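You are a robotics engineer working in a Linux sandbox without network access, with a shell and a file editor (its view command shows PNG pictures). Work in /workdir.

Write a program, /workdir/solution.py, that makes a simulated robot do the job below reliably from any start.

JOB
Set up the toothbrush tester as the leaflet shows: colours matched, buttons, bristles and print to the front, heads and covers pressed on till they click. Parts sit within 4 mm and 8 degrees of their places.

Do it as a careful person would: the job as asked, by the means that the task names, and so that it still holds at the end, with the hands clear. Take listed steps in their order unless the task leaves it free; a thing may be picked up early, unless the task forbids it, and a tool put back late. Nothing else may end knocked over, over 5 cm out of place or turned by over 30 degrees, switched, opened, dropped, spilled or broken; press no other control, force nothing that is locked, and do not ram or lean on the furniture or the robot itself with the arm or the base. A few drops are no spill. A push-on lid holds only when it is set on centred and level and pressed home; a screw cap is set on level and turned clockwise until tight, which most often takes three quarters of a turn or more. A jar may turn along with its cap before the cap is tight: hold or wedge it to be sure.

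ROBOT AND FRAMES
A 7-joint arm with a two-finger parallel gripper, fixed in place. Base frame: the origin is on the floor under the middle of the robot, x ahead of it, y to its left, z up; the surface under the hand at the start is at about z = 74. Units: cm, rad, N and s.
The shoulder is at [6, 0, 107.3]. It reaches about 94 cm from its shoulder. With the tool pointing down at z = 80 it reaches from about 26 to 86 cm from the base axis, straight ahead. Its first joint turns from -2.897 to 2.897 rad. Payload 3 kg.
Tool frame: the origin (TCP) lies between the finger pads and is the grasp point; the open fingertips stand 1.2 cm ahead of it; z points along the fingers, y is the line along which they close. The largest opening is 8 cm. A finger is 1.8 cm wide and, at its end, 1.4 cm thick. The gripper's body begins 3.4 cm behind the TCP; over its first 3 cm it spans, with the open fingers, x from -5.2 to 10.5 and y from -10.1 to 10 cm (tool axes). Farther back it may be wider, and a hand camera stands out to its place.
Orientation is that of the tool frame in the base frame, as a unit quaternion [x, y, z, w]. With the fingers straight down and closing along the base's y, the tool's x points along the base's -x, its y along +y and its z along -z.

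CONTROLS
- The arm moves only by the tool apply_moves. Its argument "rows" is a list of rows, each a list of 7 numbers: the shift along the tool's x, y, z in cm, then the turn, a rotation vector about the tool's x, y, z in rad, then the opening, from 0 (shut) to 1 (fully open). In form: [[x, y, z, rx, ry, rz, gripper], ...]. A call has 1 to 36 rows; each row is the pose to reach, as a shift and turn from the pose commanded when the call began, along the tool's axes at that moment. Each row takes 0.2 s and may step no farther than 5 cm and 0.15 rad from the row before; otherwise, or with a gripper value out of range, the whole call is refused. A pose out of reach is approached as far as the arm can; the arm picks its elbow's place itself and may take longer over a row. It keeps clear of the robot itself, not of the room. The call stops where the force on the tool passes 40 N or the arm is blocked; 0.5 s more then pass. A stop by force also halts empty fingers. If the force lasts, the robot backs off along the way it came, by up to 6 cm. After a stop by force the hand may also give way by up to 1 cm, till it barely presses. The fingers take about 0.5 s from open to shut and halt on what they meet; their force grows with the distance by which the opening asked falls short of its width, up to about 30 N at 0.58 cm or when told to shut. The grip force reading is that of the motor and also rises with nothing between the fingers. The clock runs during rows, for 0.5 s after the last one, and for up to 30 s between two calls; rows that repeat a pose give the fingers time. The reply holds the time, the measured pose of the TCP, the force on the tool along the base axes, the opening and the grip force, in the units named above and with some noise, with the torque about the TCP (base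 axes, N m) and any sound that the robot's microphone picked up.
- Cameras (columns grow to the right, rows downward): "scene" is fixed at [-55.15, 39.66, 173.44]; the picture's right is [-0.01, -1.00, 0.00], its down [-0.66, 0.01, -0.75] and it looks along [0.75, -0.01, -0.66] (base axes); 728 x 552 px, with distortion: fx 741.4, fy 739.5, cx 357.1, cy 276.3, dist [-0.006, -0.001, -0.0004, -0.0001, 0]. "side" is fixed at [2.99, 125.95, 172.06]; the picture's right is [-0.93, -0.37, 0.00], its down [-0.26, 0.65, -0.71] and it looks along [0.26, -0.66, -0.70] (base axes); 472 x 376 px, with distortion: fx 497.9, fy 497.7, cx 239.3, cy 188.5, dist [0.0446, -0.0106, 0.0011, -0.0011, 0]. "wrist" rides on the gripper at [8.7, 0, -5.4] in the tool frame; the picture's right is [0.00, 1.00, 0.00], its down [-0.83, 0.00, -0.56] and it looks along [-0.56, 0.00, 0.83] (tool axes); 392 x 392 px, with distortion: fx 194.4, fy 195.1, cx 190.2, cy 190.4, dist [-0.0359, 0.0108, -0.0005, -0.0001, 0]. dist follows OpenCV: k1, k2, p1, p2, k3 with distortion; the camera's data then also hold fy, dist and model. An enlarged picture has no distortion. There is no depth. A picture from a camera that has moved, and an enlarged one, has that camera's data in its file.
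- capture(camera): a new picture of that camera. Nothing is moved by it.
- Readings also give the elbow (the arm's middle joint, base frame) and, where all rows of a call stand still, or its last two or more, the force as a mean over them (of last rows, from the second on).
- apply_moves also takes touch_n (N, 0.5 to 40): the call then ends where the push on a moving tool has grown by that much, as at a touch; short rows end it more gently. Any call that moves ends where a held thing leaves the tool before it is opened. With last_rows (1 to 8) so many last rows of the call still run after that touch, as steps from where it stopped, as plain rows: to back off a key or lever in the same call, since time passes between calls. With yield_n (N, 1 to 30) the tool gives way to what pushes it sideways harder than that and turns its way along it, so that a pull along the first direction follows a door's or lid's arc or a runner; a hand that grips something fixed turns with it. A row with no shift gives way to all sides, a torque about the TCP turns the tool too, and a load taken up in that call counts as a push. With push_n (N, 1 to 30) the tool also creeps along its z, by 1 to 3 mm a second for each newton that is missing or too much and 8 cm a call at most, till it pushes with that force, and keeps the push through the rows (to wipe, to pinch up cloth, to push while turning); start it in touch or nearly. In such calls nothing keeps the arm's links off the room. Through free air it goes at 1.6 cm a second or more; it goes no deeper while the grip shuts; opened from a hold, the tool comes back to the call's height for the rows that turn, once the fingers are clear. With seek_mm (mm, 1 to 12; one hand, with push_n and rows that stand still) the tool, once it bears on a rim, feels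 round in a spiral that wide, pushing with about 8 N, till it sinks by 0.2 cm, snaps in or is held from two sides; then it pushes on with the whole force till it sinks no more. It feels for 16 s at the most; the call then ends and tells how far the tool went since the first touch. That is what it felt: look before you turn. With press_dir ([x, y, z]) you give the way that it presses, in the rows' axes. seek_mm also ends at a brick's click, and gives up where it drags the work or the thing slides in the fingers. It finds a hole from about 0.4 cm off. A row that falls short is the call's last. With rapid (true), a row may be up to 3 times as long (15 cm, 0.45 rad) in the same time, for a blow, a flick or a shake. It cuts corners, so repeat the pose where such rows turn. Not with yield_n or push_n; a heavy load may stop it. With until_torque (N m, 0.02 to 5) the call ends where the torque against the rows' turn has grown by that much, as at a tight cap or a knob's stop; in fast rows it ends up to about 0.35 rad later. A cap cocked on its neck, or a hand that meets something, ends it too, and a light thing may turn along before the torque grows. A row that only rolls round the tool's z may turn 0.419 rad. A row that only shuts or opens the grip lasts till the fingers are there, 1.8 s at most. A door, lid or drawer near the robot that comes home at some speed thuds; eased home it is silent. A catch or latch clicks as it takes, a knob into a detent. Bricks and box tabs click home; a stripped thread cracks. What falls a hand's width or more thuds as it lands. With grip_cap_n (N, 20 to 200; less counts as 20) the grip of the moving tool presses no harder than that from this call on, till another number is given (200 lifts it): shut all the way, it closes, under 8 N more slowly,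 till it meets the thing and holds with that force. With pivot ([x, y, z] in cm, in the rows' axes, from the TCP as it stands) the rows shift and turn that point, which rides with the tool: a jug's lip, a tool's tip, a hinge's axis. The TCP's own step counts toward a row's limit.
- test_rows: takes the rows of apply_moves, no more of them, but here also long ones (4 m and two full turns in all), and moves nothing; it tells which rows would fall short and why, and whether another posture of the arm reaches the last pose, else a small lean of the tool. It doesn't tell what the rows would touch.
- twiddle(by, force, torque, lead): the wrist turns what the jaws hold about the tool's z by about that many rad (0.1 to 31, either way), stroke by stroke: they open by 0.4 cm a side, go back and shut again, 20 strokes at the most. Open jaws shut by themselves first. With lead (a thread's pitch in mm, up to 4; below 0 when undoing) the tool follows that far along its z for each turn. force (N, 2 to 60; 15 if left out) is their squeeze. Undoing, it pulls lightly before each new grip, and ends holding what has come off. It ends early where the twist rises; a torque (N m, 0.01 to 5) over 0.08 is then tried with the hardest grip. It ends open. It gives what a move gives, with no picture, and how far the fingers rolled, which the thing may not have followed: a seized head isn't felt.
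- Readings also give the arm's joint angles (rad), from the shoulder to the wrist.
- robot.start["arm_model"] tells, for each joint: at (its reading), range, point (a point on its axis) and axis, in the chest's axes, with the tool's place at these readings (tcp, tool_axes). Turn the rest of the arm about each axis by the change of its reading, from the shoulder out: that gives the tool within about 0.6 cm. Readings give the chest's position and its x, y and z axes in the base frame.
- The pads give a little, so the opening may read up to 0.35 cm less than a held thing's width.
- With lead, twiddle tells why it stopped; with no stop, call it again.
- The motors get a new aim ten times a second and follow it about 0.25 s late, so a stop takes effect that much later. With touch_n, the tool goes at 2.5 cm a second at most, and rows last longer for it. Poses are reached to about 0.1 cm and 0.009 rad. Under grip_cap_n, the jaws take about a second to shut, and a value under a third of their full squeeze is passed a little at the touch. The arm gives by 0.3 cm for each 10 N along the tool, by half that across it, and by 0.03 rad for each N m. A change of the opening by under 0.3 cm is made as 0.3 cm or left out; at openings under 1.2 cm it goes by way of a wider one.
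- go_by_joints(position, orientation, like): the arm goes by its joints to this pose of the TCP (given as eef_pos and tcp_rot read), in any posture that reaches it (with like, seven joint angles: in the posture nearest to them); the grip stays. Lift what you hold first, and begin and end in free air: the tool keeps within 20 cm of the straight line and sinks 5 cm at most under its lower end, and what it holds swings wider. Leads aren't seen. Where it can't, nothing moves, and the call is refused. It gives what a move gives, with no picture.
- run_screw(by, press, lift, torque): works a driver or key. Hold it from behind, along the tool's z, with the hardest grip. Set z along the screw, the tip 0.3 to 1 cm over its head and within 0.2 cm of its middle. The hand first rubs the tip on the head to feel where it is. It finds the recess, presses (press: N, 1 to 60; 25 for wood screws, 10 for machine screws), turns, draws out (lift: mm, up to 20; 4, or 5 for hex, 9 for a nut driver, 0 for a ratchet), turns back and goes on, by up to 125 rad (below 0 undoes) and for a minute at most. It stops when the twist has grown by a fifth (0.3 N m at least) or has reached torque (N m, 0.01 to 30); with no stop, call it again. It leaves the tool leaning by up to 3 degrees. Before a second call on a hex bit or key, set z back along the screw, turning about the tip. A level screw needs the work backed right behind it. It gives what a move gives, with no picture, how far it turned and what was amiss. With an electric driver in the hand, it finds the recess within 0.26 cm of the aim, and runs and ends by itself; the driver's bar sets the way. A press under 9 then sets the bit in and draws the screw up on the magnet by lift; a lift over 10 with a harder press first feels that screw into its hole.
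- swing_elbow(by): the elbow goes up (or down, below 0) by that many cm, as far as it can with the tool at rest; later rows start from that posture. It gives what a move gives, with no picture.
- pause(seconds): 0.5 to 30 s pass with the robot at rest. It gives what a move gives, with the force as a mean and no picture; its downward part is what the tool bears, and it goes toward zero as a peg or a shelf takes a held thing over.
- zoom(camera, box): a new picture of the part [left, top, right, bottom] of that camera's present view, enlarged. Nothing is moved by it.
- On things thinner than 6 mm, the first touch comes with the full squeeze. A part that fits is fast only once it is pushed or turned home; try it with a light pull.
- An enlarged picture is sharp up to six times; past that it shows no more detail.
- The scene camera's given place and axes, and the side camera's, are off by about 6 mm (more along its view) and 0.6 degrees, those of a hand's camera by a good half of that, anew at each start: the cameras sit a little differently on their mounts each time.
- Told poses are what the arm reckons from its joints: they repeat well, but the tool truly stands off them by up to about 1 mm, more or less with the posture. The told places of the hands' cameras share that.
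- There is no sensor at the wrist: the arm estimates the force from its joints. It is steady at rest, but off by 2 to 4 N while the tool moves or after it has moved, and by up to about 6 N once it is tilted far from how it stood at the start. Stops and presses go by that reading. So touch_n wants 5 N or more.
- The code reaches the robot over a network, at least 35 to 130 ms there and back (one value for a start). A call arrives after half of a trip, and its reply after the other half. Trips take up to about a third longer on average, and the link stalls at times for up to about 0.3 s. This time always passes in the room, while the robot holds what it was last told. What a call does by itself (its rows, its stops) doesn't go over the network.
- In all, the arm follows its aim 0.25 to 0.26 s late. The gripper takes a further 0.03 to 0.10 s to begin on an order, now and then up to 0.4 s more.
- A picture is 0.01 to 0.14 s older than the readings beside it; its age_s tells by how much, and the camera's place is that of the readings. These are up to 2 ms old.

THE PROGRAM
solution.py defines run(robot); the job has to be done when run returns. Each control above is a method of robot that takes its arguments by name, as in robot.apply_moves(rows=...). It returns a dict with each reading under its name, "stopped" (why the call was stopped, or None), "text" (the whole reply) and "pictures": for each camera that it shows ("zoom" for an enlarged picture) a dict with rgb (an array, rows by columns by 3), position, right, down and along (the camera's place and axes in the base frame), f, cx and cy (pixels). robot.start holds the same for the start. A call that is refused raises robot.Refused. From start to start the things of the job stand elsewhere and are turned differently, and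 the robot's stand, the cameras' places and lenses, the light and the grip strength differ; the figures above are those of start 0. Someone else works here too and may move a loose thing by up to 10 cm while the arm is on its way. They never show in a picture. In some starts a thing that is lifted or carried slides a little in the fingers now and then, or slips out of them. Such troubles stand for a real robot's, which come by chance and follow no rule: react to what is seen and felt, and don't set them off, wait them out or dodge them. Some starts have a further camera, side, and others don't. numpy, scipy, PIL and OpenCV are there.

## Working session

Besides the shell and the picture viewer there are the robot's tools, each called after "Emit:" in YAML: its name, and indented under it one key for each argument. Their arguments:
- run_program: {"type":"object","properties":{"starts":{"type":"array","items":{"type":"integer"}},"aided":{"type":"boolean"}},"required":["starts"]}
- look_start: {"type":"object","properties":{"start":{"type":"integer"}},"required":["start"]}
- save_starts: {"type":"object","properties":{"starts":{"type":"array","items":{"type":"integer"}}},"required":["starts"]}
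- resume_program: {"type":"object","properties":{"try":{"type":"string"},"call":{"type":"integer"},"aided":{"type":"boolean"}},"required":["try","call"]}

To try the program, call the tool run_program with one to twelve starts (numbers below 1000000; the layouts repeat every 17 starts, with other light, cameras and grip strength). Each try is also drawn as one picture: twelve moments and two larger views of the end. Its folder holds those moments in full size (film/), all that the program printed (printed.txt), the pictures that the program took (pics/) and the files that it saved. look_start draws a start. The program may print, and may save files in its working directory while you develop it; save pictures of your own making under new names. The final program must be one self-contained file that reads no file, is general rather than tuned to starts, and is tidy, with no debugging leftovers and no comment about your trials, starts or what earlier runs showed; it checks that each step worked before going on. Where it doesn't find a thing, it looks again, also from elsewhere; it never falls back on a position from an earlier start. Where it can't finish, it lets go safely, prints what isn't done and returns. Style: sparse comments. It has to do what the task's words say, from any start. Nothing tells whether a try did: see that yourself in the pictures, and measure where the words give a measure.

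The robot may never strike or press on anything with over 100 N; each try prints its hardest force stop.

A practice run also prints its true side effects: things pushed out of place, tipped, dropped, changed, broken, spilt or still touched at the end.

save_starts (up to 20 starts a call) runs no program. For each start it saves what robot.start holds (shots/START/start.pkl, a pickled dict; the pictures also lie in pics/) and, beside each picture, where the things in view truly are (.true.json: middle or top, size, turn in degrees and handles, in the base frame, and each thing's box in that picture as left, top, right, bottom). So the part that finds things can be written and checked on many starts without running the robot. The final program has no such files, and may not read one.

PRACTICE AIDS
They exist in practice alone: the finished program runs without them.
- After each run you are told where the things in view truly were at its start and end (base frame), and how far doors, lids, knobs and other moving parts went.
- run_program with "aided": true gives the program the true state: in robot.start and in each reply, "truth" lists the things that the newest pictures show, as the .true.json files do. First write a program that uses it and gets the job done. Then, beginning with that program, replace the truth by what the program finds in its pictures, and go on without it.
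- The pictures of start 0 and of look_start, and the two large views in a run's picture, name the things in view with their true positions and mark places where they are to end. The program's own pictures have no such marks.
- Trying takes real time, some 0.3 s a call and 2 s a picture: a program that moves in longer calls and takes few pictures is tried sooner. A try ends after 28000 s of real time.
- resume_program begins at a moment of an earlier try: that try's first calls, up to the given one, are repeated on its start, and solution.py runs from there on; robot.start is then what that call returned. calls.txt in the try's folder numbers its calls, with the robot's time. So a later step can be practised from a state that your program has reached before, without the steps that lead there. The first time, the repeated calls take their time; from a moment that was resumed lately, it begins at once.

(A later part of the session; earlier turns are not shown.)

```bash
cd /workdir; cat src/1_*.py src/2_*.py
```

```text
"""Sets up the toothbrush tester as its leaflet shows: cradles, handles, heads, covers, back card.

Lengths are in cm and poses are 4x4 matrices. A thing's origin is the middle of its foot, with z up and its
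front towards -y.
"""
from dataclasses import dataclass, replace
from functools import cache, lru_cache

import cv2
import numpy as np
from scipy import optimize
from scipy.spatial import ConvexHull
from scipy.spatial.distance import cdist
from scipy.spatial.transform import Rotation

X, Y, Z = np.eye(3)
TABLE = 74.0
COLOURS = ("teal", "pink", "black")


class Trouble(Exception):
    """A step did not work."""


# ---------------------------------------------------------------- geometry

def pose(p=(0, 0, 0), R=None):
    T = np.eye(4)
    T[:3, 3] = p
    if R is not None:
        T[:3, :3] = R
    return T


def turn(w):
    return cv2.Rodrigues(np.asarray(w, float))[0]


def rotvec(R):
    return Rotation.from_matrix(R[:3, :3]).as_rotvec()


def standing(x, y, z, yaw):
    return pose((x, y, z), turn(yaw * Z))


def shifted(T, d):
    return pose(T[:3, 3] + d, T[:3, :3])


def inverse(T):
    return pose(-T[:3, :3].T @ T[:3, 3], T[:3, :3].T)


def apply(T, points):
    return np.asarray(points, float) @ T[:3, :3].T + T[:3, 3]


def yaw_of(T):
    return np.arctan2(T[1, 0], T[0, 0])


def wrap(a, period=2 * np.pi):
    return (a + period / 2) % period - period / 2


def norm(v):
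    return np.linalg.norm(v, axis=-1)


def unit(v):
    return v / norm(v)


def angle(a, b):
    return np.arccos(np.clip(unit(a) @ unit(b), -1, 1))


def down(yaw, tilt=0.0):
    """Tool axes with the camera's side towards yaw; a positive tilt swings the fingers towards that side."""
    return turn(yaw * Z) @ np.diag([1.0, -1, -1]) @ turn(tilt * Y)


def split_twist(R):
    """Splits tool axes into a swing away from straight down and a yaw."""
    axis = np.cross(-Z, R[:3, 2])
    swing = axis / max(norm(axis), 1e-9) * angle(-Z, R[:3, 2])
    return swing, yaw_of(turn(-swing) @ R[:3, :3])


def box(xs, ys, zs):
    return np.array([[x, y, z] for x in xs for y in ys for z in zs], float)


def slab(a, b, z0, z1):
    return box((-a, a), (-b, b), (z0, z1))


def rounded(a, b, r, z, n=5):
    t = np.linspace(0, np.pi / 2, n)
    quarter = np.c_[a - r + r * np.cos(t), b - r + r * np.sin(t), np.full(n, z)]
    return np.vstack([quarter * (i, j, 1) for i in (-1, 1) for j in (-1, 1)])


def lathe(*rings):
    t = np.linspace(0, 2 * np.pi, 32, endpoint=False)
    return np.vstack([np.c_[r * np.cos(t), r * np.sin(t), np.full(len(t), z)] for z, r in rings])


def disc(z, *rings):
    """Rings (y, radius) about a level axis that runs from front to back at height z."""
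    return lathe(*rings)[:, [0, 2, 1]] + z * Z


# ---------------------------------------------------------------- the things

@dataclass
class Shape:
    solids: list            # convex pieces as (vertices, ink); ink None is the thing's own colour
    marks: tuple = ()       # flat marks as (vertices, ink, outward normal)

    def __post_init__(self):
        self.vertices = np.vstack([v for v, _ in self.solids])
        self.skin = np.vstack([skin(v) for v, _ in self.solids])
        self.planes = [np.unique(ConvexHull(v).equations.round(4), axis=0) for v, _ in self.solids]


def skin(vertices, step=0.9):
    """Points all over the surface of a convex piece."""
    points = []
    for a, b, c in vertices[ConvexHull(vertices).simplices]:
        n = int(max(norm(a - b), norm(b - c), norm(c - a)) / step) + 1
        i, j = np.triu_indices(n + 1)
        points.append(a + np.outer(j / n, b - a) + np.outer(i / n, c - b))
    points = np.vstack(points)
    points = points[np.argsort(-norm(points - vertices.mean(0)))]
    return points[np.unique(np.round(points / (0.6 * step)), axis=0, return_index=True)[1]]


POCKETS = (-7.8, 0.0, 7.8)
SOCKETS = {"handle": (-6.2, 0, 6.2), "head": (-5.5, 0, 5.5)}
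ROUND = ("handle", "head")
SHAPES = {
    "plinth": Shape([(slab(12.49, 5.98, 0.3, 3), None)],
                    [(slab(10.05, 0.17, 2.93, 2.93) + (0, 4.6, 0), "black", Z)]
                    + [(slab(2.08, 2.48, 2.96, 2.96) + (u, -1.2, 0), "black", Z) for u in POCKETS]
                    + [(rounded(2.64, 0.76, 0.7, -6)[:, [0, 2, 1]] + (u, 0, 1.64), "white", -Y) for u in POCKETS]),
    "cradle": Shape([(np.vstack([rounded(2.0 - cut, 2.4 - cut, 0.22 - cut, z) for cut, z in
                                 ((0.1, 0), (0, 0.17), (0, 2.02), (0.09, 2.13), (0.2, 2.2))]), None),
                     (np.vstack([slab(0.5, 0.3, 2.2, 3.1), slab(0.4, 0.2, 3.1, 3.2)]), None)]),
    "handle": Shape([(lathe((0, 1.3), (0.2, 1.35), (6.7, 1.35), (12.4, 1.145), (13.0, 0.79)), None),
                     (lathe((13.0, 0.19), (14.66, 0.19), (14.8, 0.1)), "steel")],
                    [(disc(9.5, (-1.26, 0.52)), "white", -Y)]
                    + [(disc(z, (-1.37, 0.135)), "white", -Y) for z in (5.78, 6.58, 7.38)]),
    "head": Shape([(lathe((0, 0.72), (1.14, 0.72), (1.99, 0.66), (3.59, 0.4)), None),
                   (lathe((3.59, 0.4), (5.9, 0.28)), None),
                   (disc(6.3, (0.3, 0.61), (-0.3, 0.61)), None),
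                   (disc(6.3, (-0.3, 0.56), (-0.89, 0.56)), "bristle")],
                  [(disc(6.3, (-0.91, 0.31)), "sky", -Y)]),
    "cover": Shape([(np.vstack([rounded(half, half, r, z) for half, r, z in
                                ((0.95, 0.46, 0), (0.95, 0.46, 1.75), (0.86, 0.39, 1.95), (0.65, 0.28, 2.1))]), None)],
                   [(box((-0.4, 0.4), (-0.95,), (z - 0.075, z + 0.075)) @ side.T, "black", side @ -Y)
                    for side in (turn(k * np.pi / 2 * Z) for k in range(4)) for z in (0.8, 1.3)]),
    "card": Shape([(slab(10, 0.15, 0, 14), None)]),
    "handle holder": Shape([(slab(9.5, 3, 0, 3.4), None)]),
    "head holder": Shape([(slab(8.5, 2.5, 0, 1.2), None)]
                         + [(lathe((1.2, 0.18), (2.6, 0.18)) + u * X, "steel") for u in SOCKETS["head"]]),
    "poster holder": Shape([(slab(11.25, 3, 0, 2.6), None)]),
    "leaflet": Shape([(np.array([[x, y, z] for x in (-21, 21) for y, z in ((0, 0), (0.4, 0), (14.1, 26.5), (14.5, 26.3))]),
                       None)]),
}


def finger_pieces(opening):
    """The fingers' outline in the tool frame."""
    h = opening / 2
    pad = box((-0.95, 0.95), (h - 0.05, h + 1.45), (-1.1, 1.25))
    shank = np.vstack([box((-1.0, 1.0), (h + 0.5, h + 1.6), (-0.2,)), box((-1.3, 1.3), (h + 0.6, h + 2.9), (-3.6,))])
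    return [piece * (1, side, 1) for piece in (pad, shank) for side in (-1, 1)]


@dataclass(eq=False)
class Thing:
    kind: str
    ink: str
    T: np.ndarray = None
    base: "Thing" = None    # what it belongs on
    seat: tuple = None      # its place there
    done: bool = False
    fallen: bool = False    # it may lie any way up
    refuted: tuple = ()     # places where a close look did not find it
    shunned: tuple = ()     # grasps that came to nothing
    tries: int = 0
    shape: Shape = None

    def __post_init__(self):
        self.shape = self.shape or SHAPES[self.kind]

    @property
    def name(self):
        return f"{self.ink} {self.kind}" if self.ink in COLOURS else self.kind

    def points(self, T=None):
        return apply(self.T if T is None else T, self.shape.vertices)

    def middle(self, T=None):
        points = self.points(T)
        return (points.min(0) + points.max(0)) / 2

    @property
    def size(self):
        return np.ptp(self.shape.vertices, axis=0).max()

    def resting(self, R):
        """The pose with these axes in which the thing touches the table at the origin."""
        return pose((0, 0, TABLE - (self.shape.vertices @ R[2]).min()), R)

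    def pieces(self):
        return [apply(self.T, vertices) for vertices, _ in self.shape.solids]

    def hides(self, eye, points):
        """Which of the points lie behind this thing, seen from the eye."""
        eye, points = apply(inverse(self.T), eye), apply(inverse(self.T), points)
        hidden = np.zeros(len(points), bool)
        for planes in self.shape.planes:
            start, end = planes[:, :3] @ eye + planes[:, 3] - 0.12, points @ planes[:, :3].T + planes[:, 3] - 0.12
            t = start / np.where(abs(start - end) < 1e-9, 1e-9, start - end)
            enter, leave = np.where(start > 0, t, 0).max(1), np.where((start <= 0) & (end > 0), t, 1).min(1)
            hidden |= (enter < leave) & ~((start > 0) & (end > 0)).any(1)
        return hidden
```

```bash
cd /workdir; cat src/3_*.py src/4_*.py
```

```text
# ---------------------------------------------------------------- pictures

CAMERA = pose((8.67, 0, -5.34), turn(-0.5971 * Y) @ turn(np.pi / 2 * Z))
INKS = {
    "teal": (-1, 0.8, 0.2), "pink": (1, -1, 0), "blue": (-0.5, -0.5, 1), "sky": (-1, 0, 1),
    "black": (-0.33, -0.33, -0.33), "grey": (-0.33, -0.33, -0.33), "white": (0.4, 0.4, 0.2),
}


class View:
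    """A picture, with its camera's pose and what of the hand is in the way."""

    def __init__(self, picture, camera, blinds=()):
        self.rgb = np.asarray(picture["rgb"])[..., :3].astype(np.float32)
        self.smooth = cv2.GaussianBlur(self.rgb, (0, 0), 0.9)
        self.f, self.centre = picture["f"], np.array([picture["cx"], picture["cy"]])
        self.camera = camera
        self.size = np.array(self.rgb.shape[1::-1])
        self.blind = self.draw(blinds, grow=2 + int(self.f / 150))

    def project(self, points):
        q = (points - self.camera[:3, 3]) @ self.camera[:3, :3]
        return self.centre + self.f * q[..., :2] / np.maximum(q[..., 2:], 0.3)

    def on_level(self, pixels, z):
        pixels = np.asarray(pixels, float)
        rays = np.concatenate([(pixels - self.centre) / self.f, np.ones_like(pixels[..., :1])], -1) @ self.camera[:3, :3].T
        return self.camera[:3, 3] + rays * (z - self.camera[2, 3]) / np.minimum(rays[..., 2:], -1e-3)

    def draw(self, pieces, grow=0):
        mask = np.zeros(self.rgb.shape[:2], np.uint8)
        for piece in pieces:
            corners = np.clip(self.project(piece), -1e4, 1e4) * 16
            cv2.fillConvexPoly(mask, cv2.convexHull(corners.astype(np.int32)), 1, shift=4)
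        if grow:
            mask = cv2.dilate(mask, cv2.getStructuringElement(cv2.MORPH_ELLIPSE, (2 * grow + 1,) * 2))
        return mask > 0

    def sample(self, pixels, image=None):
        pixels = np.asarray(pixels, np.float32).reshape(-1, *np.shape(pixels)[-2:])
        return cv2.remap(self.smooth if image is None else image, pixels, None, cv2.INTER_CUBIC,
                         borderMode=cv2.BORDER_REPLICATE)

    def shows(self, pixels, border=3):
        inside = ((pixels >= border) & (pixels < self.size - border)).all(-1)
        col, row = np.clip(pixels, 0, self.size - 1).astype(int).T
        return inside & ~self.blind[row, col]

    def scale(self, point):
        return self.f / ((point - self.camera[:3, 3]) @ self.camera[:3, 2])


def rim(view, vertices, T, step):
    """Points along the outline of a convex piece, their outward normals in the picture, and that outline."""
    pixels = view.project(apply(T, vertices))
    a = cv2.convexHull(pixels.astype(np.float32), returnPoints=False)[:, 0]
    b = np.roll(a, -1)
    run = pixels[b] - pixels[a]
    length = np.maximum(norm(run), 1e-6)
    normals = np.c_[run[:, 1], -run[:, 0]] / length[:, None]
    normals *= np.sign(((pixels[a] - pixels[a].mean(0)) * normals).sum())
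    n = int(np.clip(length.sum() / step, 8, 400))
    # A board that is seen edge-on shows its place only by its two ends, so these count for more.
    edge_on = len(vertices) == 8 and cv2.contourArea(pixels[a].astype(np.float32)) < 0.02 * length.sum() ** 2
    tips = edge_on & (length > 2) & (length < 0.04 * length.sum())
    length = np.where(tips, 0.2 * length.sum(), length)
    ends = np.cumsum(length)
    along = (np.arange(n) + 0.5) * ends[-1] / n
    k = np.searchsorted(ends, along)
    t = 1 - (ends[k] - along) / length[k]
    t = np.where(tips[k], 0.35 + 0.3 * t, t)[:, None]
    return vertices[a[k]] * (1 - t) + vertices[b[k]] * t, normals[k], (pixels[a], normals)


def outline(view, thing, T, others=(), step=5):
    """The edges of a thing that the view should show, as (points in the thing's frame, normals, ink)."""
    rims = [rim(view, vertices, T, step) for vertices, _ in thing.shape.solids]
    edges = []
    for i, ((points, normals, _), (_, ink)) in enumerate(zip(rims, thing.shape.solids)):
        pixels = view.project(apply(T, points))
        keep = view.shows(pixels)
        for j, (_, _, (corners, sides)) in enumerate(rims):
            if j != i:
                keep &= ((pixels + 1.5 * normals) @ sides.T - (corners * sides).sum(1)).max(1) > 0.5
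        edges.append((points[keep], normals[keep], ink or thing.ink))
    for vertices, ink, normal in thing.shape.marks:
        if angle(T[:3, :3] @ normal, view.camera[:3, 3] - apply(T, vertices.mean(0))) < 1.25:
            points, normals, _ = rim(view, vertices, T, step * 0.6)
            keep = view.shows(view.project(apply(T, points)))
            edges.append((points[keep], normals[keep], ink))
    for other in others:
        seen = [~other.hides(view.camera[:3, 3], apply(T, points)) for points, _, _ in edges]
        edges = [(points[keep], normals[keep], ink) for (points, normals, ink), keep in zip(edges, seen)]
    return [edge for edge in edges if len(edge[0])]


def in_front(view, thing, T, others):
    """Those of the other things that may hide some of this one."""
    pixels = view.project(thing.points(T))
    low, high = pixels.min(0) - 15, pixels.max(0) + 15
    spans = [(other, view.project(other.points())) for other in others if other is not thing]
    return [other for other, span in spans if (span.max(0) > low).all() and (span.min(0) < high).all()]


def find_edges(view, pixels, normals, ink, reach):
    """Searches along each normal for the edge of a patch of that ink; gives its offset and how clear it is."""
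    offsets = np.arange(-np.ceil(reach) - 3, np.ceil(reach) + 3.1, 0.5)
    spots = pixels[:, None] + normals[:, None] * offsets[:, None]
    side = 1.3 * normals[:, None, ::-1] * (1, -1)
    profile = (view.sample(spots) + view.sample(spots + side) + view.sample(spots - side)) / 3
    slope = np.gradient(profile, axis=1) * 2
    steep = norm(slope) / np.sqrt(3)
    fall = np.maximum(-slope @ np.array(INKS.get(ink, (0, 0, 0))), 0.35 * steep)
    level = profile.mean(2) + 15
    score = np.sqrt(fall / level) * np.exp(-0.5 * (offsets / (0.8 * reach + 0.5)) ** 2)
    score[:, :6] = score[:, -6:] = 0
    rows = np.arange(len(pixels))[:, None]
    near = score.argmax(1)[:, None].clip(4, len(offsets) - 5) + np.arange(-3, 4)
    best = near[rows, steep[rows, near].argmax(1)[:, None]]
    a, b, c = (steep[rows, best + k][:, 0] for k in (-1, 0, 1))
    offset = offsets[best[:, 0]] + 0.5 * np.clip(0.5 * (a - c) / np.minimum(a - 2 * b + c, -1e-6), -1, 1)
    clear = np.clip((fall / level)[rows, near].max(1) / 0.012 - 0.5, 0, 1) * (b >= np.maximum(a, c))
    return offset, clear


def matches(view, thing, T, reach, others=()):
    """Pairs the thing's outline with edges in the picture: points, normals, found pixels and weights."""
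    found = []
    for points, normals, ink in outline(view, thing, T, others):
        pixels = view.project(apply(T, points))
        offset, clear = find_edges(view, pixels, normals, ink, reach)
        found.append((points, normals, pixels + normals * offset[:, None], clear))
    if not found:
        return np.zeros((0, 3)), np.zeros((0, 2)), np.zeros((0, 2)), np.zeros(0)
    return tuple(np.concatenate(part) for part in zip(*found))


@dataclass
class Fit:
    T: np.ndarray
    met: int        # points of the outline that lie on an edge in the pictures
    missed: int

    @property
    def share(self):
        return self.met / max(self.met + self.missed, 25)


def fit(views, thing, T, slack, reach, others=(), frame=None):
    """Fits the thing's outline to the views, from pose T. slack is how far it may be off along and about the
    axes of frame (by default the room's axes at its middle), and reach how far its edges may be."""
    frame = pose(thing.middle(T)) if frame is None else frame
    local = inverse(frame) @ T
    scales = [max(view.scale(thing.middle(T)), 0) for view in views]
    prior = 1 / np.append(np.maximum(slack, 1e-5), 0.2 + 0.01 * min(scales)) ** 2
    screens = [in_front(view, thing, T, others) for view in views]
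    x = np.zeros(7)
    for share in (1, 1, 0.6, 0.35, 0.2, 0.1, 0, 0):
        spans = [np.clip(share * reach * scale, 2 + 0.03 * scale, 70) for scale in scales]
        pairs = [matches(view, thing, T, span, screen) for view, span, screen in zip(views, spans, screens)]
        for _ in range(4):
            H, g, met = np.diag(prior), -prior * x, []
            for view, span, scale, (points, normals, found, clear) in zip(views, spans, scales, pairs):
                world = apply(T, points)
                pixels = view.project(world)
                miss = ((found - pixels) * normals).sum(1) - x[6]
                depth = (world - view.camera[:3, 3]) @ view.camera[:3, 2]
                pull = np.c_[view.f * normals, -((pixels - view.centre) * normals).sum(1)] / depth[:, None]
                pull = pull @ view.camera[:3, :3].T @ frame[:3, :3]
                J = np.c_[pull, np.cross(apply(inverse(frame), world) - x[:3], pull), np.ones(len(miss))]
                weight = 0.25 * clear / (1 + (miss / (0.35 * span)) ** 2) ** 2 / max(1, 0.2 * span) ** 2
                H += J.T @ (J * weight[:, None])
                g += J.T @ (miss * weight)
                met.append((clear > 0.3) & (abs(miss) < 1.0 + 0.012 * scale))
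            x += np.linalg.solve(H, g)
            T = frame @ pose(x[:3], turn(x[3:6])) @ local
    met = np.concatenate(met)
    return Fit(T, int(met.sum()), int((~met).sum()))


def fit_held(view, part, tool, grip, opening, others, far=False):
    """Fits a part between the fingers; it counts as having slid only if that agrees clearly better."""
    fingers = Thing("fingers", "grey", tool, shape=Shape([(piece, None) for piece in finger_pieces(opening)]))
    settings = dict(others=[*others, fingers], frame=tool)
    if part.kind == "card":
        return fit([view], part, tool @ grip, (0.1, 0.05, 0.1, 0.01, 0.005, 0.01), 0.3, **settings)
    spin = 0.03 if part.kind in ROUND else 0.005
    still = fit([view], part, tool @ grip, (0.04, 0.04, 0.04, 0.005, 0.005, spin), 0.1, **settings)
    slides = [(0, 0)]
    if far:
        slides = [(swing, drop) for swing in np.linspace(-0.6, 0.6, 7) for drop in np.arange(-0.7, 3.6, 0.7)]
    elif still.share < 0.85:
        slides = [(swing, drop) for swing in (0, -0.2, 0.2) for drop in (0, 0.5, 1.0)]
    starts = [shifted(tool @ pose(R=turn(swing * Y)) @ grip, -drop * Z) for swing, drop in slides]
    slid = best_fit([view], part, starts, (0.4, 0.05, 0.4, 0.01, 0.1, 3 * spin), 0.4, **settings)
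    return slid if slid.share > still.share + 0.05 else still


def best_fit(views, thing, starts, *settings, **options):
    fits = [fit(views, thing, T, *settings, **options) for T in starts]
    return max(fits, key=lambda found: (thing.points(found.T)[:, 2].min() > TABLE - 0.4, found.met - found.missed))

# ---------------------------------------------------------------- finding things

# Bounds of brightness, log(red / green) and log(blue / green), all relative to the table.
TONES = {
    "teal": ((0.15, 1.4), (-9, -0.45), (-0.1, 0.32)),
    "pink": ((0.35, 2.0), (0.22, 9), (0.05, 0.4)),
    "blue": ((0.15, 1.0), (-9, 0.0), (0.36, 9)),
    "sky": ((0.6, 2.0), (-0.7, -0.09), (0.08, 0.45)),
    "white": ((1.2, 9), (-0.11, 0.09), (-0.07, 0.16)),
    "black": ((-9, 0.43), (-0.3, 0.2), (-0.03, 0.3)),
    "grey": ((0.15, 0.7), (-0.22, 0.12), (0.04, 0.28)),
    "table": ((0.62, 1.35), (-0.12, 0.12), (-0.1, 0.11)),
}


@lru_cache(200)
def ink_map(view, ink, local=False):
    """How well each pixel agrees with an ink, from 0 to 1."""
    colour = view.smooth / np.median(view.smooth[~view.blind], 0)
    log, bright = np.log(colour + 0.03), colour.mean(2)
    if local:
        around = cv2.medianBlur(np.clip(bright[::4, ::4] * 100, 0, 255).astype(np.uint8), 15)
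        bright = bright / np.clip(cv2.resize(around, view.size) / 100, 0.92, 1.25)
    tones = bright, log[..., 0] - log[..., 1], log[..., 2] - log[..., 1]
    return np.prod([np.clip(np.minimum(tone - low, high - tone) / soft + 0.5, 0, 1)
                    for tone, (low, high), soft in zip(tones, TONES[ink], (0.16, 0.1, 0.08))], 0)


def probes(thing, rest):
    """Points that show the thing's ink from above, and points just round it, for a thing at that pose."""
    if thing.kind in ("leaflet", "card"):
        half, low, high, lean = (21, 1, 26.5, 0.53) if thing.kind == "leaflet" else (10, 5, 14, 0)
        board = rest @ pose(R=np.c_[X, Y, Z + lean * Y])
        across, up = np.linspace(1 - half, half - 1, 8), np.linspace(low, high - 1, 5)
        around = box((-half - 2, half + 2), (0,), up), box(across[::2], (0,), (-2, high + 2))
        return apply(board, box(across, (0,), up)), apply(board, np.vstack(around))
    body = thing.shape.solids[0][0] if thing.kind == "cradle" else np.vstack([v for v, ink in thing.shape.solids if not ink])
    middle, half = (body.max(0) + body.min(0)) / 2, np.ptp(body, axis=0) / 2
    counts = np.clip(half + 0.25, 1, 6).astype(int)
    steps = [np.linspace(-1, 1, n) * max(0.55 * h, h - 0.9) * (n > 1) for h, n in zip(half, counts)]
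    inner, body = apply(rest, box(*steps) + middle), apply(rest, body)
    top = body[:, 2].max()
    inner[:, 2] += (top - inner[:, 2]) * (0.6 if top < TABLE + 4 else 0.15)
    corners = cv2.boxPoints(cv2.minAreaRect(body[:, :2].astype(np.float32)))
    outer = []
    for a, b in zip(corners, np.roll(corners, 1, 0)):
        away = unit((a + b) / 2 - corners.mean(0)) * (0.8 + 0.3 * min(top - TABLE, 3))
        outer += [(*(a + t * (b - a) + away), inner[:, 2].mean()) for t in (0.15, 0.5, 0.85)]
    return inner, np.array(outer)


def patch(centre, radius, step):
    span = np.arange(-radius, radius + 0.01, step)
    return box(centre[0] + span, centre[1] + span, (0,))


def search(views, thing, rests, spots, others):
    """Tries the thing at all spots, resting in each of the given ways; gives the best pose and its score."""
    known = [(other, piece) for other in others for piece in other.pieces()]
    alike = [piece for other, piece in known if other.kind == "leaflet" or other.ink == thing.ink
             or (thing.ink == "black" and other.ink == "grey" and other.kind != thing.kind + " holder")]
    inks, rings = [], []
    for view in views:
        ink = ring = np.where(view.draw(alike, grow=3), 0.15, ink_map(view, thing.ink, thing.kind == "cradle"))
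        if thing.kind in ("cradle", "cover"):
            ring = np.maximum(ink, (1 - ink_map(view, "table")) * ~view.draw([piece for _, piece in known], grow=3))
        inks.append(np.dstack([ink * ~view.blind, ~view.blind]).astype(np.float32))
        rings.append(np.dstack([ring * ~view.blind, ~view.blind]).astype(np.float32))

    def inked(places, points, images):
        total = 0
        for view, image in zip(views, images):
            pixels = view.project(places[:, None] + points).astype(np.float32)
            total += np.vstack([cv2.remap(image, part, None, cv2.INTER_LINEAR).mean(1)
                                for part in np.array_split(pixels, len(pixels) // 30000 + 1)])
        return total[:, 0] / (total[:, 1] + 0.2 * (min(len(views), 5) - total[:, 1]).clip(0))

    level = probes(thing, rests[0])[0].mean(0) * Z
    spots = spots[inked(spots, level[None], [cv2.dilate(image, np.ones((13, 13))) for image in inks]) > 0.3]
    for refuted in thing.refuted:
        spots = spots[norm(spots[:, :2] - refuted[:2]) > 1.5]
    best = None, 0.0
    for rest in rests if len(spots) else ():
        inner, outer = probes(thing, rest)
        places = spots - inner.mean(0) * (1, 1, 0)
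        score = inked(places, inner, inks) - inked(places, outer, rings)
        if score.max() > best[1]:
            ties = places[(score > score.max() - 0.03) & (norm(places - places[score.argmax()]) < 3)]
            best = shifted(rest, ties.mean(0)), score.max()
    return best


# ---------------------------------------------------------------- what stands where

STORED = {"handle": 0.6, "head": 1.2, "card": 0.4}      # height of a part's foot in its holder
FLAT = (1.5, 1.5, 0, 0, 0, 0.2)
TIPS = {                                                # turns from upright in which a fallen part may rest
    "cradle": [0 * X, 1.57 * X, 1.57 * Y, 2.7 * X, 2.6 * Y],
    "handle": [tip * X for tip in (0, 1.57, 1.3, 1.85, 0.9)],
    "head": [tip * X for tip in (0, 1.57, 1.3, 1.85)],
    "cover": [0 * X, 1.57 * X, np.pi * X],
    "card": [tip * X for tip in (0, 1.57, -1.57, 1.3, -1.3, 0.6, -0.6)],
}


def likenesses(thing, T):
    """The turns of a thing about its own axis that look much alike."""
    count, period = {"cradle": (2, np.pi), "cover": (2, np.pi / 2), "handle": (8, 2 * np.pi),
                     "head": (8, 2 * np.pi)}.get(thing.kind, (1, 0))
    return [T @ standing(0, 0, 0, k * period / count) for k in range(count)]


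class Table:
    """The things of the job, and where they were last seen."""

    def __init__(self):
        self.plinth, self.leaflet = Thing("plinth", "blue"), Thing("leaflet", "white")
        self.holders = {kind: Thing(name + " holder", "grey")
                        for kind, name in (("handle", "handle"), ("head", "head"), ("card", "poster"))}
        self.parts = [Thing("cradle", "white") for _ in POCKETS]
        self.parts += [Thing(kind, ink) for kind in ("handle", "head", "cover") for ink in COLOURS]
        self.parts.append(Thing("card", "sky"))
        self.views = []

    def known(self, *but):
        things = self.plinth, self.leaflet, *self.holders.values(), *self.parts
        return [thing for thing in things if thing.T is not None and thing not in but]

    def raised(self, spots):
        """The spots, lifted onto the plinth or a holder where they lie over one."""
        spots = spots.copy()
        for stand in self.known(self.leaflet, *self.parts):
            top = stand.shape.solids[0][0].max(0)
            spots[(abs(apply(inverse(stand.T), spots))[:, :2] < top[:2]).all(1), 2] = top[2]
        return spots

    def seek(self, views, thing, centre, radius):
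        """Looks for an upright thing round a centre; notes its pose if it is there."""
        large = np.ptp(thing.shape.vertices[:, 0]) > 10
        count = 22 if large else 8 if thing.kind == "cradle" else 1
        yaws = np.arctan2(centre[1], centre[0]) - np.pi / 2 + wrap(np.arange(count) * np.pi / count, np.pi)
        rests = [standing(0, 0, TABLE + STORED.get(thing.kind, 0), yaw) for yaw in yaws]
        T, score = search(views, thing, rests, patch(centre, radius, 1.0 if large else 0.45), self.known(thing))
        thing.T = None
        if score > (0.6 if thing.kind == "cover" else 0.33):
            starts = [T] if thing.kind in ROUND else likenesses(thing, T)
            slack = FLAT[:5] + (0 if thing.kind in ROUND else 0.2,)
            found = best_fit(views, thing, starts, slack, 3 if large else 0.7, self.known())
            thing.T = found.T if found.share > 0.45 else None if large else T
        return thing.T is not None

    def seek_stored(self, views, part):
        """Looks for a part in the sockets of its holder."""
        holder = self.holders[part.kind]
        if holder.T is None:
            return False
        sockets = apply(holder.T, box(SOCKETS[part.kind], (0,), (0,))) * (1, 1, 0)
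        rest = pose((0, 0, TABLE + STORED[part.kind]), holder.T[:3, :3])
        T, score = search(views, part, [rest], np.vstack([patch(s, 0.3, 0.15) for s in sockets]), self.known(part))
        part.T = shifted(rest, sockets[norm(sockets - T[:3, 3]).argmin()]) if score > 0.2 else None
        return part.T is not None

    def guesses(self, views, part, spots):
        """For each way that a fallen part may rest, the pose that its colour suggests; the likeliest first."""
        found = []
        for tip in TIPS[part.kind]:
            rests = [part.resting(turn(yaw * Z) @ turn(tip)) for yaw in np.arange(24) * np.pi / 12]
            lifted = self.raised(spots)
            found.append(search(views, part, rests, np.vstack([spots, lifted[lifted[:, 2] > 0]]), self.known(part)))
        return [T for T, score in sorted(found, key=lambda guess: -guess[1]) if score > 0.3]

    def settle(self, views, part):
        """Measures the whole pose of a fallen part in close views; tells whether it is there."""
        starts, pivot = [part.T], pose(part.shape.vertices.mean(0))
        for T in self.guesses(views, part, patch(part.middle(), 3, 0.3)):
            if part.kind in ROUND:
                ends = [T] if T[2, 2] > 0.9 else [T, T @ pivot @ pose(R=turn(np.pi * Y)) @ inverse(pivot)]
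                starts += [like for end in ends for like in likenesses(part, end)[::2]]
            else:
                middle = pose(part.middle(T))
                yaws = np.arange(8) * np.pi / 4 if part.kind != "card" else (0, np.pi)
                starts += [middle @ standing(0, 0, 0, yaw) @ inverse(middle) @ T for yaw in yaws]
        reach = 0.6 + 0.06 * part.size
        found = best_fit(views, part, starts, (1, 1, 0.5, 0.1, 0.1, 0.3), reach, self.known())
        found = best_fit(views, part, likenesses(part, found.T), (0.5, 0.5, 0.5, 0.2, 0.2, 0.2), 0.4, self.known())
        if found.share > 0.55:
            part.T = found.T
        return found.share > 0.55

    def tell_front(self, views, card):
        """Turns the card's pose so that the dark band at the foot of its print is in front."""
        view = max(views, key=lambda view: abs(unit(apply(inverse(card.T), view.camera[:3, 3]))[1]))
        reds = []
        for z in (3.0, 7.0):
            points = apply(card.T, box(np.arange(-9, 9.1, 0.5), (0,), (z,)))
            free = ~np.any([other.hides(view.camera[:3, 3], points) for other in self.known(card)], 0)
            reds.append(np.median(view.sample(view.project(points[free if free.any() else ~free]))[..., 0]))
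        if (reds[0] < 0.6 * reds[1]) != (apply(inverse(card.T), view.camera[:3, 3])[1] < 0):
            card.T = card.T @ standing(0, 0, 0, np.pi)

    def take_stock(self, views, held=None):
        """Finds the leaflet, the holders and the loose parts; gives the parts that it could not find."""
        self.views, centre = views, self.plinth.T[:3, 3]
        loose = [part for part in self.parts if not part.done and part is not held]
        for part in loose:
            part.T = None
        self.follow(views, self.leaflet, centre, 60)
        for kind in ("card", "handle", "head", "cradle", "cover"):
            parts = sorted((part for part in loose if part.kind == kind and not part.fallen),
                           key=lambda part: part.ink != "pink")
            holder = self.holders.get(kind)
            if holder and parts and self.seek(views, parts[0], centre, 65):
                self.follow(views, holder, parts[0].T[:3, 3], 8)
            elif holder and holder.T is not None:
                self.follow(views, holder, holder.T[:3, 3], 14)
            for part in parts:
                if kind not in ROUND or not self.seek_stored(views, part):
                    self.seek(views, part, centre, 65)
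        for part in loose:
            if part.fallen:
                part.T = next(iter(self.guesses(views, part, patch(centre, 65, 0.6))), None)
        return [part for part in loose if part.T is None]

    def follow(self, views, thing, centre, radius):
        """Looks for a large thing unless it is seen where it was. It keeps its pose if it is not found."""
        before = thing.T
        if before is None or fit(views, thing, before, (0.2, 0.2, 0, 0, 0, 0.01), 0.3, self.known()).share < 0.6:
            if not self.seek(views, thing, centre, radius):
                thing.T = before

    def bare(self, points):
        """Whether the last wide pictures show the bare table at all these points."""
        seen = np.zeros(len(points))
        for view in self.views:
            pixels = view.project(points)
            seen = np.maximum(seen, view.sample(pixels, ink_map(view, "table"))[0] * view.shows(pixels))
        return seen > 0.6

    def bears(self, part, T):
        """Whether the table reaches under the whole of the part, were it at T."""
        points = part.points(T)
        corners = cv2.boxPoints(cv2.minAreaRect(points[:, :2].astype(np.float32)))
        return self.bare(np.c_[corners, np.full(4, TABLE)]).all()

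    def read_labels(self, view):
        """Gives each part its place, by the colours of the labels on the plinth's front."""
        spots = [view.project(apply(self.plinth.T, box(u + np.linspace(-1.5, 1.5, 7), (-6,), (1.3, 1.5, 1.7))))
                 for u in POCKETS]
        labels = np.log([np.median(view.sample(pixels)[0], 0) + 3 for pixels in spots])
        redness = labels[:, 0] - labels[:, 1]
        teal, black, pink = np.argsort(redness)
        if min(redness[pink] - redness[black], redness[black] - redness[teal]) < 0.2:
            return False
        for k, pocket in enumerate((teal, pink, black)):
            cradle, handle, head, cover = self.parts[k:12:3]
            cradle.base, cradle.seat = self.plinth, (POCKETS[pocket], -1.2, 2.3)
            handle.base, handle.seat = cradle, (0, 0, 2.2)
            head.base, head.seat = handle, (0, 0, 13.0)
            cover.base, cover.seat = head, (0, -0.3, 5.1)
        self.parts[-1].base, self.parts[-1].seat = self.plinth, (0, 4.6, 1.2)
        return True
```

```bash
cd /workdir; cat src/5_*.py src/6_*.py; cat dev.py
```

```text
# ---------------------------------------------------------------- the arm

# Places from the wrist's centre, along the sixth axis and towards the elbow, and the arm's radius there.
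LIMBS = np.array([(0, 0, 5), (4, 0, 5.3), (8, 0, 5.3), (9, 7, 3.5), (8.5, 13, 3.5), (5, 18, 5), (0, 22, 6), (0, 30, 7)])


class Arm:
    """Moves the tool, keeps track of where it is and was told to be, and models the arm's reach."""

    def __init__(self, robot):
        self.robot = robot
        self.sounds = []
        self.read(robot.start)
        self.aim = self.at.copy()
        self.width = min(self.opening, 8.0)
        model = robot.start["arm_model"]
        chest = pose(robot.start["chest position"], np.array(robot.start["chest axes"]).T)
        self.zero, self.limits = np.array(model["at"]), np.array(model["range"])
        self.pivots = apply(chest, model["point"])
        self.axes = np.array([unit(chest[:3, :3] @ axis) for axis in model["axis"]])
        self.tool = chest @ pose(model["tcp"], Rotation.from_matrix(np.array(model["tool_axes"]).T).as_matrix())

    def read(self, reply):
        self.at = pose(reply["eef_pos"], Rotation.from_quat(reply["tcp_rot"]).as_matrix())
        self.joints = np.array(reply["joint angles"])
        self.opening, self.force = reply["opening"], np.array(reply["force"])
        if reply.get("heard"):
            self.sounds.append(str(reply["heard"]))
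        return reply.get("stopped")

    def chain(self, q):
        T, pivots, axes = np.eye(4), np.empty((7, 3)), np.empty((7, 3))
        for i in range(7):
            pivots[i], axes[i] = apply(T, self.pivots[i]), T[:3, :3] @ self.axes[i]
            R = turn(self.axes[i] * (q[i] - self.zero[i]))
            T = T @ pose(self.pivots[i] - R @ self.pivots[i], R)
        return T @ self.tool, pivots, axes

    def limbs(self, q):
        """Balls that fill the wrist and the forearm, as their centres and radii."""
        _, pivots, axes = self.chain(q)
        back = axes[4] * np.sign(axes[4] @ (pivots[3] - pivots[5]))
        return pivots[5] + LIMBS[:, :2] @ np.array([axes[5], back]), LIMBS[:, 2]

    def bearing(self, T):
        d = T[:3, 3] - self.pivots[0]
        return np.arctan2(d[1], d[0])

    def roll(self, T):
        """About what the last joint reads at this pose."""
        middle = self.limits[6].mean()
        return middle + wrap(self.bearing(T) + np.pi - split_twist(T)[1] - middle)

    def solve(self, T):
        """Joint angles, elbow up, that reach the pose with some room to spare; None if there are none."""
        q = np.array([self.bearing(T), 0.3, 0, 1.9, 0, 0.9, self.roll(T)])
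        low, high = self.limits[:, 0] + 0.08, self.limits[:, 1] - 0.08
        low[3], high[3] = 0.56, self.limits[3, 1] - 0.02
        for _ in range(40):
            tool, pivots, axes = self.chain(q)
            error = np.r_[(T[:3, 3] - tool[:3, 3]) / 40, cv2.Rodrigues(T[:3, :3] @ tool[:3, :3].T)[0][:, 0]]
            if norm(error) < 2e-3:
                return q
            J = np.vstack([np.cross(axes, tool[:3, 3] - pivots).T / 40, axes.T]) * (1, 1, 0.4, 1, 1, 1, 1)
            step = J.T @ np.linalg.solve(J @ J.T + 2e-3 * np.eye(6), error) * (1, 1, 0.4, 1, 1, 1, 1)
            q = np.clip(q + step / max(1, norm(step) / 0.5), low, high)
        return None

    def line(self, A, B, step=4.0, ease=False):
        """Poses from A to B; the tool turns the way round that the last joint allows."""
        (swing_a, yaw_a), (swing_b, yaw_b) = split_twist(A), split_twist(B)
        spin = wrap(yaw_b - yaw_a)
        if abs(spin) > 0.4:
            allowed = self.bearing(B) - self.bearing(A) - self.roll(B) + self.roll(A)
            spin += 2 * np.pi * np.round((allowed - spin) / (2 * np.pi))
        rows = max(norm(B[:3, 3] - A[:3, 3]) / step, (abs(spin) + norm(swing_b - swing_a)) / 0.13)
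        n = max(1, int(np.ceil(rows * (1.3 if ease else 1))))
        ts = np.arange(1, n + 1) / n
        if ease:
            ts = ts - 0.28 * np.sin(2 * np.pi * ts) / (2 * np.pi)
        return [pose(A[:3, 3] + t * (B[:3, 3] - A[:3, 3]),
                     turn(swing_a + t * (swing_b - swing_a)) @ down(yaw_a + t * spin)) for t in ts]

    def follow(self, poses, **options):
        """Runs the tool through the poses; tells whether it got through without a stop."""
        for i in range(0, len(poses), 36):
            steps = [inverse(self.aim) @ T for T in poses[i:i + 36]]
            turns = [rotvec(step) for step in steps]
            for k in range(1, len(turns)):
                if norm(turns[k] - turns[k - 1]) > 3:
                    turns[k] = turns[k] - 2 * np.pi * unit(turns[k])
            rows = [[*map(float, step[:3, 3]), *map(float, w), self.width / 8] for step, w in zip(steps, turns)]
            stopped = self.read(self.robot.apply_moves(rows=rows, **options))
            self.aim = pose(poses[i:i + 36][-1][:3, 3], turn(rotvec(poses[i:i + 36][-1])))
            if stopped:
                same_axes = norm(rotvec(inverse(self.at) @ self.aim)) < 0.015 and "measured" not in stopped
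                self.aim = pose(self.at[:3, 3], (self.aim if same_axes else self.at)[:3, :3])
                return False
        return True

    def through(self, stations, step=3.6):
        """Free moves along straight lines, to rest at the last station."""
        poses = [self.aim]
        for T in stations:
            poses += self.line(poses[-1], T, step, ease=True)
        arrived = self.follow(poses[1:] + poses[-1:])
        off = inverse(self.at) @ self.aim
        if norm(off[:3, 3]) > 0.35 or norm(rotvec(off)) > 0.02:
            self.aim = self.at.copy()
        off = inverse(self.at) @ stations[-1]
        return arrived and norm(off[:3, 3]) < 0.8 and norm(rotvec(off)) < 0.04

    def shift(self, d, step=1.0, **options):
        return self.follow(self.line(self.aim, shifted(self.aim, d), step) + [shifted(self.aim, d)], **options)

    def trim(self, T, step=0.8, **options):
        """A short move that takes the measured pose, rather than the commanded one, to T."""
        target = pose(self.aim[:3, 3] + T[:3, 3] - self.at[:3, 3], T[:3, :3] @ self.at[:3, :3].T @ self.aim[:3, :3])
        return self.follow(self.line(self.aim, target, step) + [target], **options)

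    def downward(self):
        return [float(v) for v in -self.aim[2, :3]]

    def jaws(self, width, rows=3, **options):
        self.width = float(np.clip(width, 0, 8))
        self.follow([self.aim] * rows, **options)


class Eye:
    """The wrist camera."""

    def __init__(self, arm):
        self.arm = arm
        self.mount = CAMERA.copy()
        self.lens = arm.robot.capture(camera="wrist")["pictures"]["wrist"]

    def zoom(self, frame, held=False):
        picture = self.arm.robot.zoom(camera="wrist", box=[int(v) for v in frame])["pictures"]["zoom"]
        axes = np.stack([picture["right"], picture["down"], picture["along"]], 1)
        tool = pose(self.arm.at[:3, 3], Rotation.from_matrix(axes @ CAMERA[:3, :3].T).as_matrix())
        hand = [box((-3, 2.0), (-10, 10), (-5, -3.4))] + ([] if held else finger_pieces(self.arm.opening))
        view = View(picture, tool @ self.mount, [apply(tool, piece) for piece in hand])
        view.tool = tool
        return view

    def wide(self, load=()):
        view = self.zoom((0, 0, *self.lens["rgb"].shape[1::-1]))
        view.blind |= view.draw(load, grow=6)
        return view

    def shoot(self, points, margin=0.5, held=False):
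        """An enlarged picture that just takes in these points."""
        q = apply(inverse(self.arm.at @ self.mount), points)
        depth = np.maximum(q[:, 2:], 1)
        pixels = self.lens["f"] * q[:, :2] / depth + (self.lens["cx"], self.lens["cy"])
        size = np.array(self.lens["rgb"].shape[1::-1])
        low, high = np.clip(pixels.min(0), 0, size), np.clip(pixels.max(0), 0, size)
        half = np.clip((high - low).max() / 2 + 3 + margin * self.lens["f"] / depth.mean(), size.max() / 12, size.min() / 2)
        middle = np.clip((low + high) / 2, half, size - half)
        return self.zoom((*(middle - half), *(middle + half)), held)

    def station(self, target, yaw, elevation, distance):
        """The tool pose from which the camera sees the target a little above the fingers."""
        R = down(yaw, elevation - 1.13)
        sight = np.array([np.cos(yaw) * np.cos(elevation), np.sin(yaw) * np.cos(elevation), np.sin(elevation)])
        return pose(target + distance * sight - R @ CAMERA[:3, 3], R)

    def calibrate(self, views, plinth):
        """Finds how the camera really sits on the hand, and the plinth's pose, from views of the plinth's top."""
        start = plinth.T

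        def place(x):
            for view in views:
                view.camera = view.tool @ CAMERA @ pose(x[:3], turn(x[3:6]))
            return start @ standing(*x[6:10])

        def misses(x):
            T = place(x)
            edges = [(((found - view.project(apply(T, points))) * normals).sum(1) - x[10]) * clear
                     for view, (points, normals, found, clear) in zip(views, pairs)]
            return np.concatenate(edges + [x[:3] / 0.5, x[3:6] / 0.01, x[10:] / 0.3])

        x = np.zeros(11)
        for reach in (20, 14, 9, 5, 3, 2):
            pairs = [matches(view, plinth, place(x), reach) for view in views]
            result = optimize.least_squares(misses, x, loss="cauchy", f_scale=reach / 4,
                                            x_scale=[1] * 3 + [0.03] * 3 + [1] * 3 + [0.05, 10])
            x = result.x
        plinth.T = place(x)
        self.mount = CAMERA @ pose(x[:3], turn(x[3:6]))
        return np.median(abs(result.fun[result.fun != 0]))


# ---- development harness
import sys, pickle, traceback, time as _time
_run=run
def _tt(tr):
    KIND={'brush cradle':('cradle','white'),'back card':('card','sky'),'tester plinth':('plinth','blue'),'leaflet':('leaflet','white')}
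    out=[]
    for t in tr:
        n=t['name']; w=n.split(); kind,ink=KIND.get(n) or ((n,'grey') if 'holder' in n else (w[-1],w[0])); out.append((kind,ink,t))
    return out
def run(robot):
    global fit
    sys.stdout=open('out.txt','w',buffering=1); np.set_printoptions(precision=2,suppress=True,linewidth=200)
    S=dict(truth=[],n=0,t=0,views=[],fits=[],last={},q=[])
    class R:
        start=robot.start; Refused=robot.Refused
        def __getattr__(self,name):
            f=getattr(robot,name)
            def g(**k):
                r=f(**k); S['n']+=1; S['t']=r.get('time_s',S['t'])
                if 'joint angles' in r and name!='zoom': S['q'].append((S['n'],r['joint angles'],r['eef_pos'],r['tcp_rot']))
                if r.get('truth'):
                    S['truth']=_tt(r['truth'])
                    for kind,ink,t in S['truth']:
                        if kind=='cradle': continue
                        o=S['last'].get(t['name']); S['last'][t['name']]=t
                        if o and 'job' in S and not (S['job'].held and (S['job'].held.kind,S['job'].held.ink)==(kind,ink)) and norm(np.array(o['centre'])-t['centre'])>0.8: print(f"   !! {t['name']} {o['centre']} {o['yaw']} -> {t['centre']} {t['yaw']} tilt {t['tilt']}")
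                if name=='apply_moves' and (r['stopped'] or r.get('heard')): print(f"   [{S['n']}] {({a:b for a,b in k.items() if a!='rows'})} z {r['eef_pos'][2]} F {r['force']} op {r['opening']} {str(r['stopped'])[8:].split(';')[0].replace('the force on the tool changed by as much as was asked','TOUCH')} {r.get('heard','')}")
                return r
            return g
    z0=Eye.zoom
    def zoom(self,*a,**k):
        v=z0(self,*a,**k); v.id=len(S['views']); v.truth=S['truth']; v.call=S['n']
        S['views'].append(dict(rgb=v.rgb.astype(np.uint8),f=v.f,cx=v.centre[0],cy=v.centre[1],tool=v.tool,at=self.arm.at.copy(),camera=v.camera,opening=self.arm.opening,truth=S['truth'],call=S['n'])); return v
    Eye.zoom=zoom
    f0=fit
    def fit(views,thing,T,slack,reach,others=(),frame=None):
        r=f0(views,thing,T,slack,reach,others,frame)
        S['fits'].append(dict(views=[v.id for v in views],kind=thing.kind,ink=thing.ink,T0=T,T=r.T,share=r.share,slack=slack,reach=reach,frame=frame,others=[(o.kind,o.ink,o.T) for o in others if o is not thing and o.kind!='fingers']))
        return r
    def err(thing,T=None):
        T=thing.T if T is None else T
        if T is None: return 'None'
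        c=[t for k,i,t in S['truth'] if (k,i)==(thing.kind,thing.ink)]
        m=apply(T,(thing.shape.vertices.min(0)+thing.shape.vertices.max(0))/2)
        if not c: return f'{m}'
        t=min(c,key=lambda t:norm(t['centre']-m)); per={'cradle':np.pi,'cover':np.pi/2}.get(thing.kind,2*np.pi)
        return f"err {m-t['centre']} yaw {np.degrees(wrap(yaw_of(T)-np.radians(t['yaw']),per)):.1f} tilt {np.degrees(angle(T[:3,2],Z)):.1f}/{t['tilt']}"
    def bad(thing):
        c=[t for k,i,t in S['truth'] if (k,i)==(thing.kind,thing.ink)]
        return c and min(norm((t['centre']-thing.middle())[:2]) for t in c)>0.6
    def trace(cls,name,after=None,before=None):
        f=getattr(cls,name)
        def g(self,*a,**k):
            if before: print(before(self,*a))
            n=len(S['fits']); r=f(self,*a,**k)
            if after: print(after(self,r,*a),'share %.2f v%s'%(max([x['share'] for x in S['fits'][n:]]),S['fits'][-1]['views'][-1]) if len(S['fits'])>n else '')
            return r
        setattr(cls,name,g)
    trace(Table,'take_stock',lambda s,r,*a:'  stock '+'; '.join(f'{t.name} {err(t)}' for t in [*s.holders.values(),*s.parts] if not t.done and (t.T is None or bad(t))))
    trace(Job,'sight',lambda s,r,t,*a:f'  sight {t.name} {r} {err(t)}')
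    trace(Job,'sight_held',lambda s,r:f"  held {r} op {s.arm.opening} slip {(s.grip@S['grip0'])[:3,3]} {np.degrees(rotvec(s.grip@S['grip0']))} {err(s.held)}")
    def took(s,r,p):
        S['grip0']=g=inverse(s.grip); return f'  grasp {g[:3,3]} yaw {np.degrees(split_twist(g)[1]):.0f} lean {angle(g[:3,2],-Z):.2f} opening {s.arm.opening}'
    trace(Job,'take',took,lambda s,p:f"TAKE {p.name} call {S['n']} t {S['t']}")
    for nm in ('mount','mount_card','set_down','regrip','press_top'): trace(Job,nm,None,lambda s,p,*a,nm=nm:f"{nm.upper()} {p.name} call {S['n']} t {S['t']}")
    trace(Job,'push',lambda s,r,*a:f'  push {r} F {s.arm.force} short {s.short_of(s.held) if s.held else 0:.2f}')
    trace(Job,'examine',lambda s,r,p:f'  examined {err(p)} up {p.T[2,:3]}')
    trace(Job,'examine_card',lambda s,r,p:f'  examined {err(p)}')
    trace(Job,'confirm',lambda s,r,p:f'  CONFIRMED {p.name} {err(p)}')
    trace(Eye,'calibrate',lambda s,r,*a:f'  calibrate {r:.2f} {s.mount[:3,3]-CAMERA[:3,3]} {np.degrees(rotvec(inverse(CAMERA)@s.mount))} {err(a[1])}')
    i0=Job.__init__
    def init(self,r): S['job']=self; i0(self,r)
    Job.__init__=init
    try: (globals().get('experiment') or _run)(R())
    except Exception: traceback.print_exc(file=sys.stdout)
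    if 'job' not in S: sys.stdout.close(); sys.stdout=sys.__stdout__; print(open('out.txt').read()); return
    j=S['job']; print('END calls',S['n'],'t',S['t'],'done',sum(p.done for p in j.table.parts))
    pickle.dump(S['q'],open('q.pkl','wb'))
    pickle.dump((S['views'],S['fits'],j.eye.mount),open('log.pkl','wb'))
    sys.stdout.close(); sys.stdout=sys.__stdout__
```

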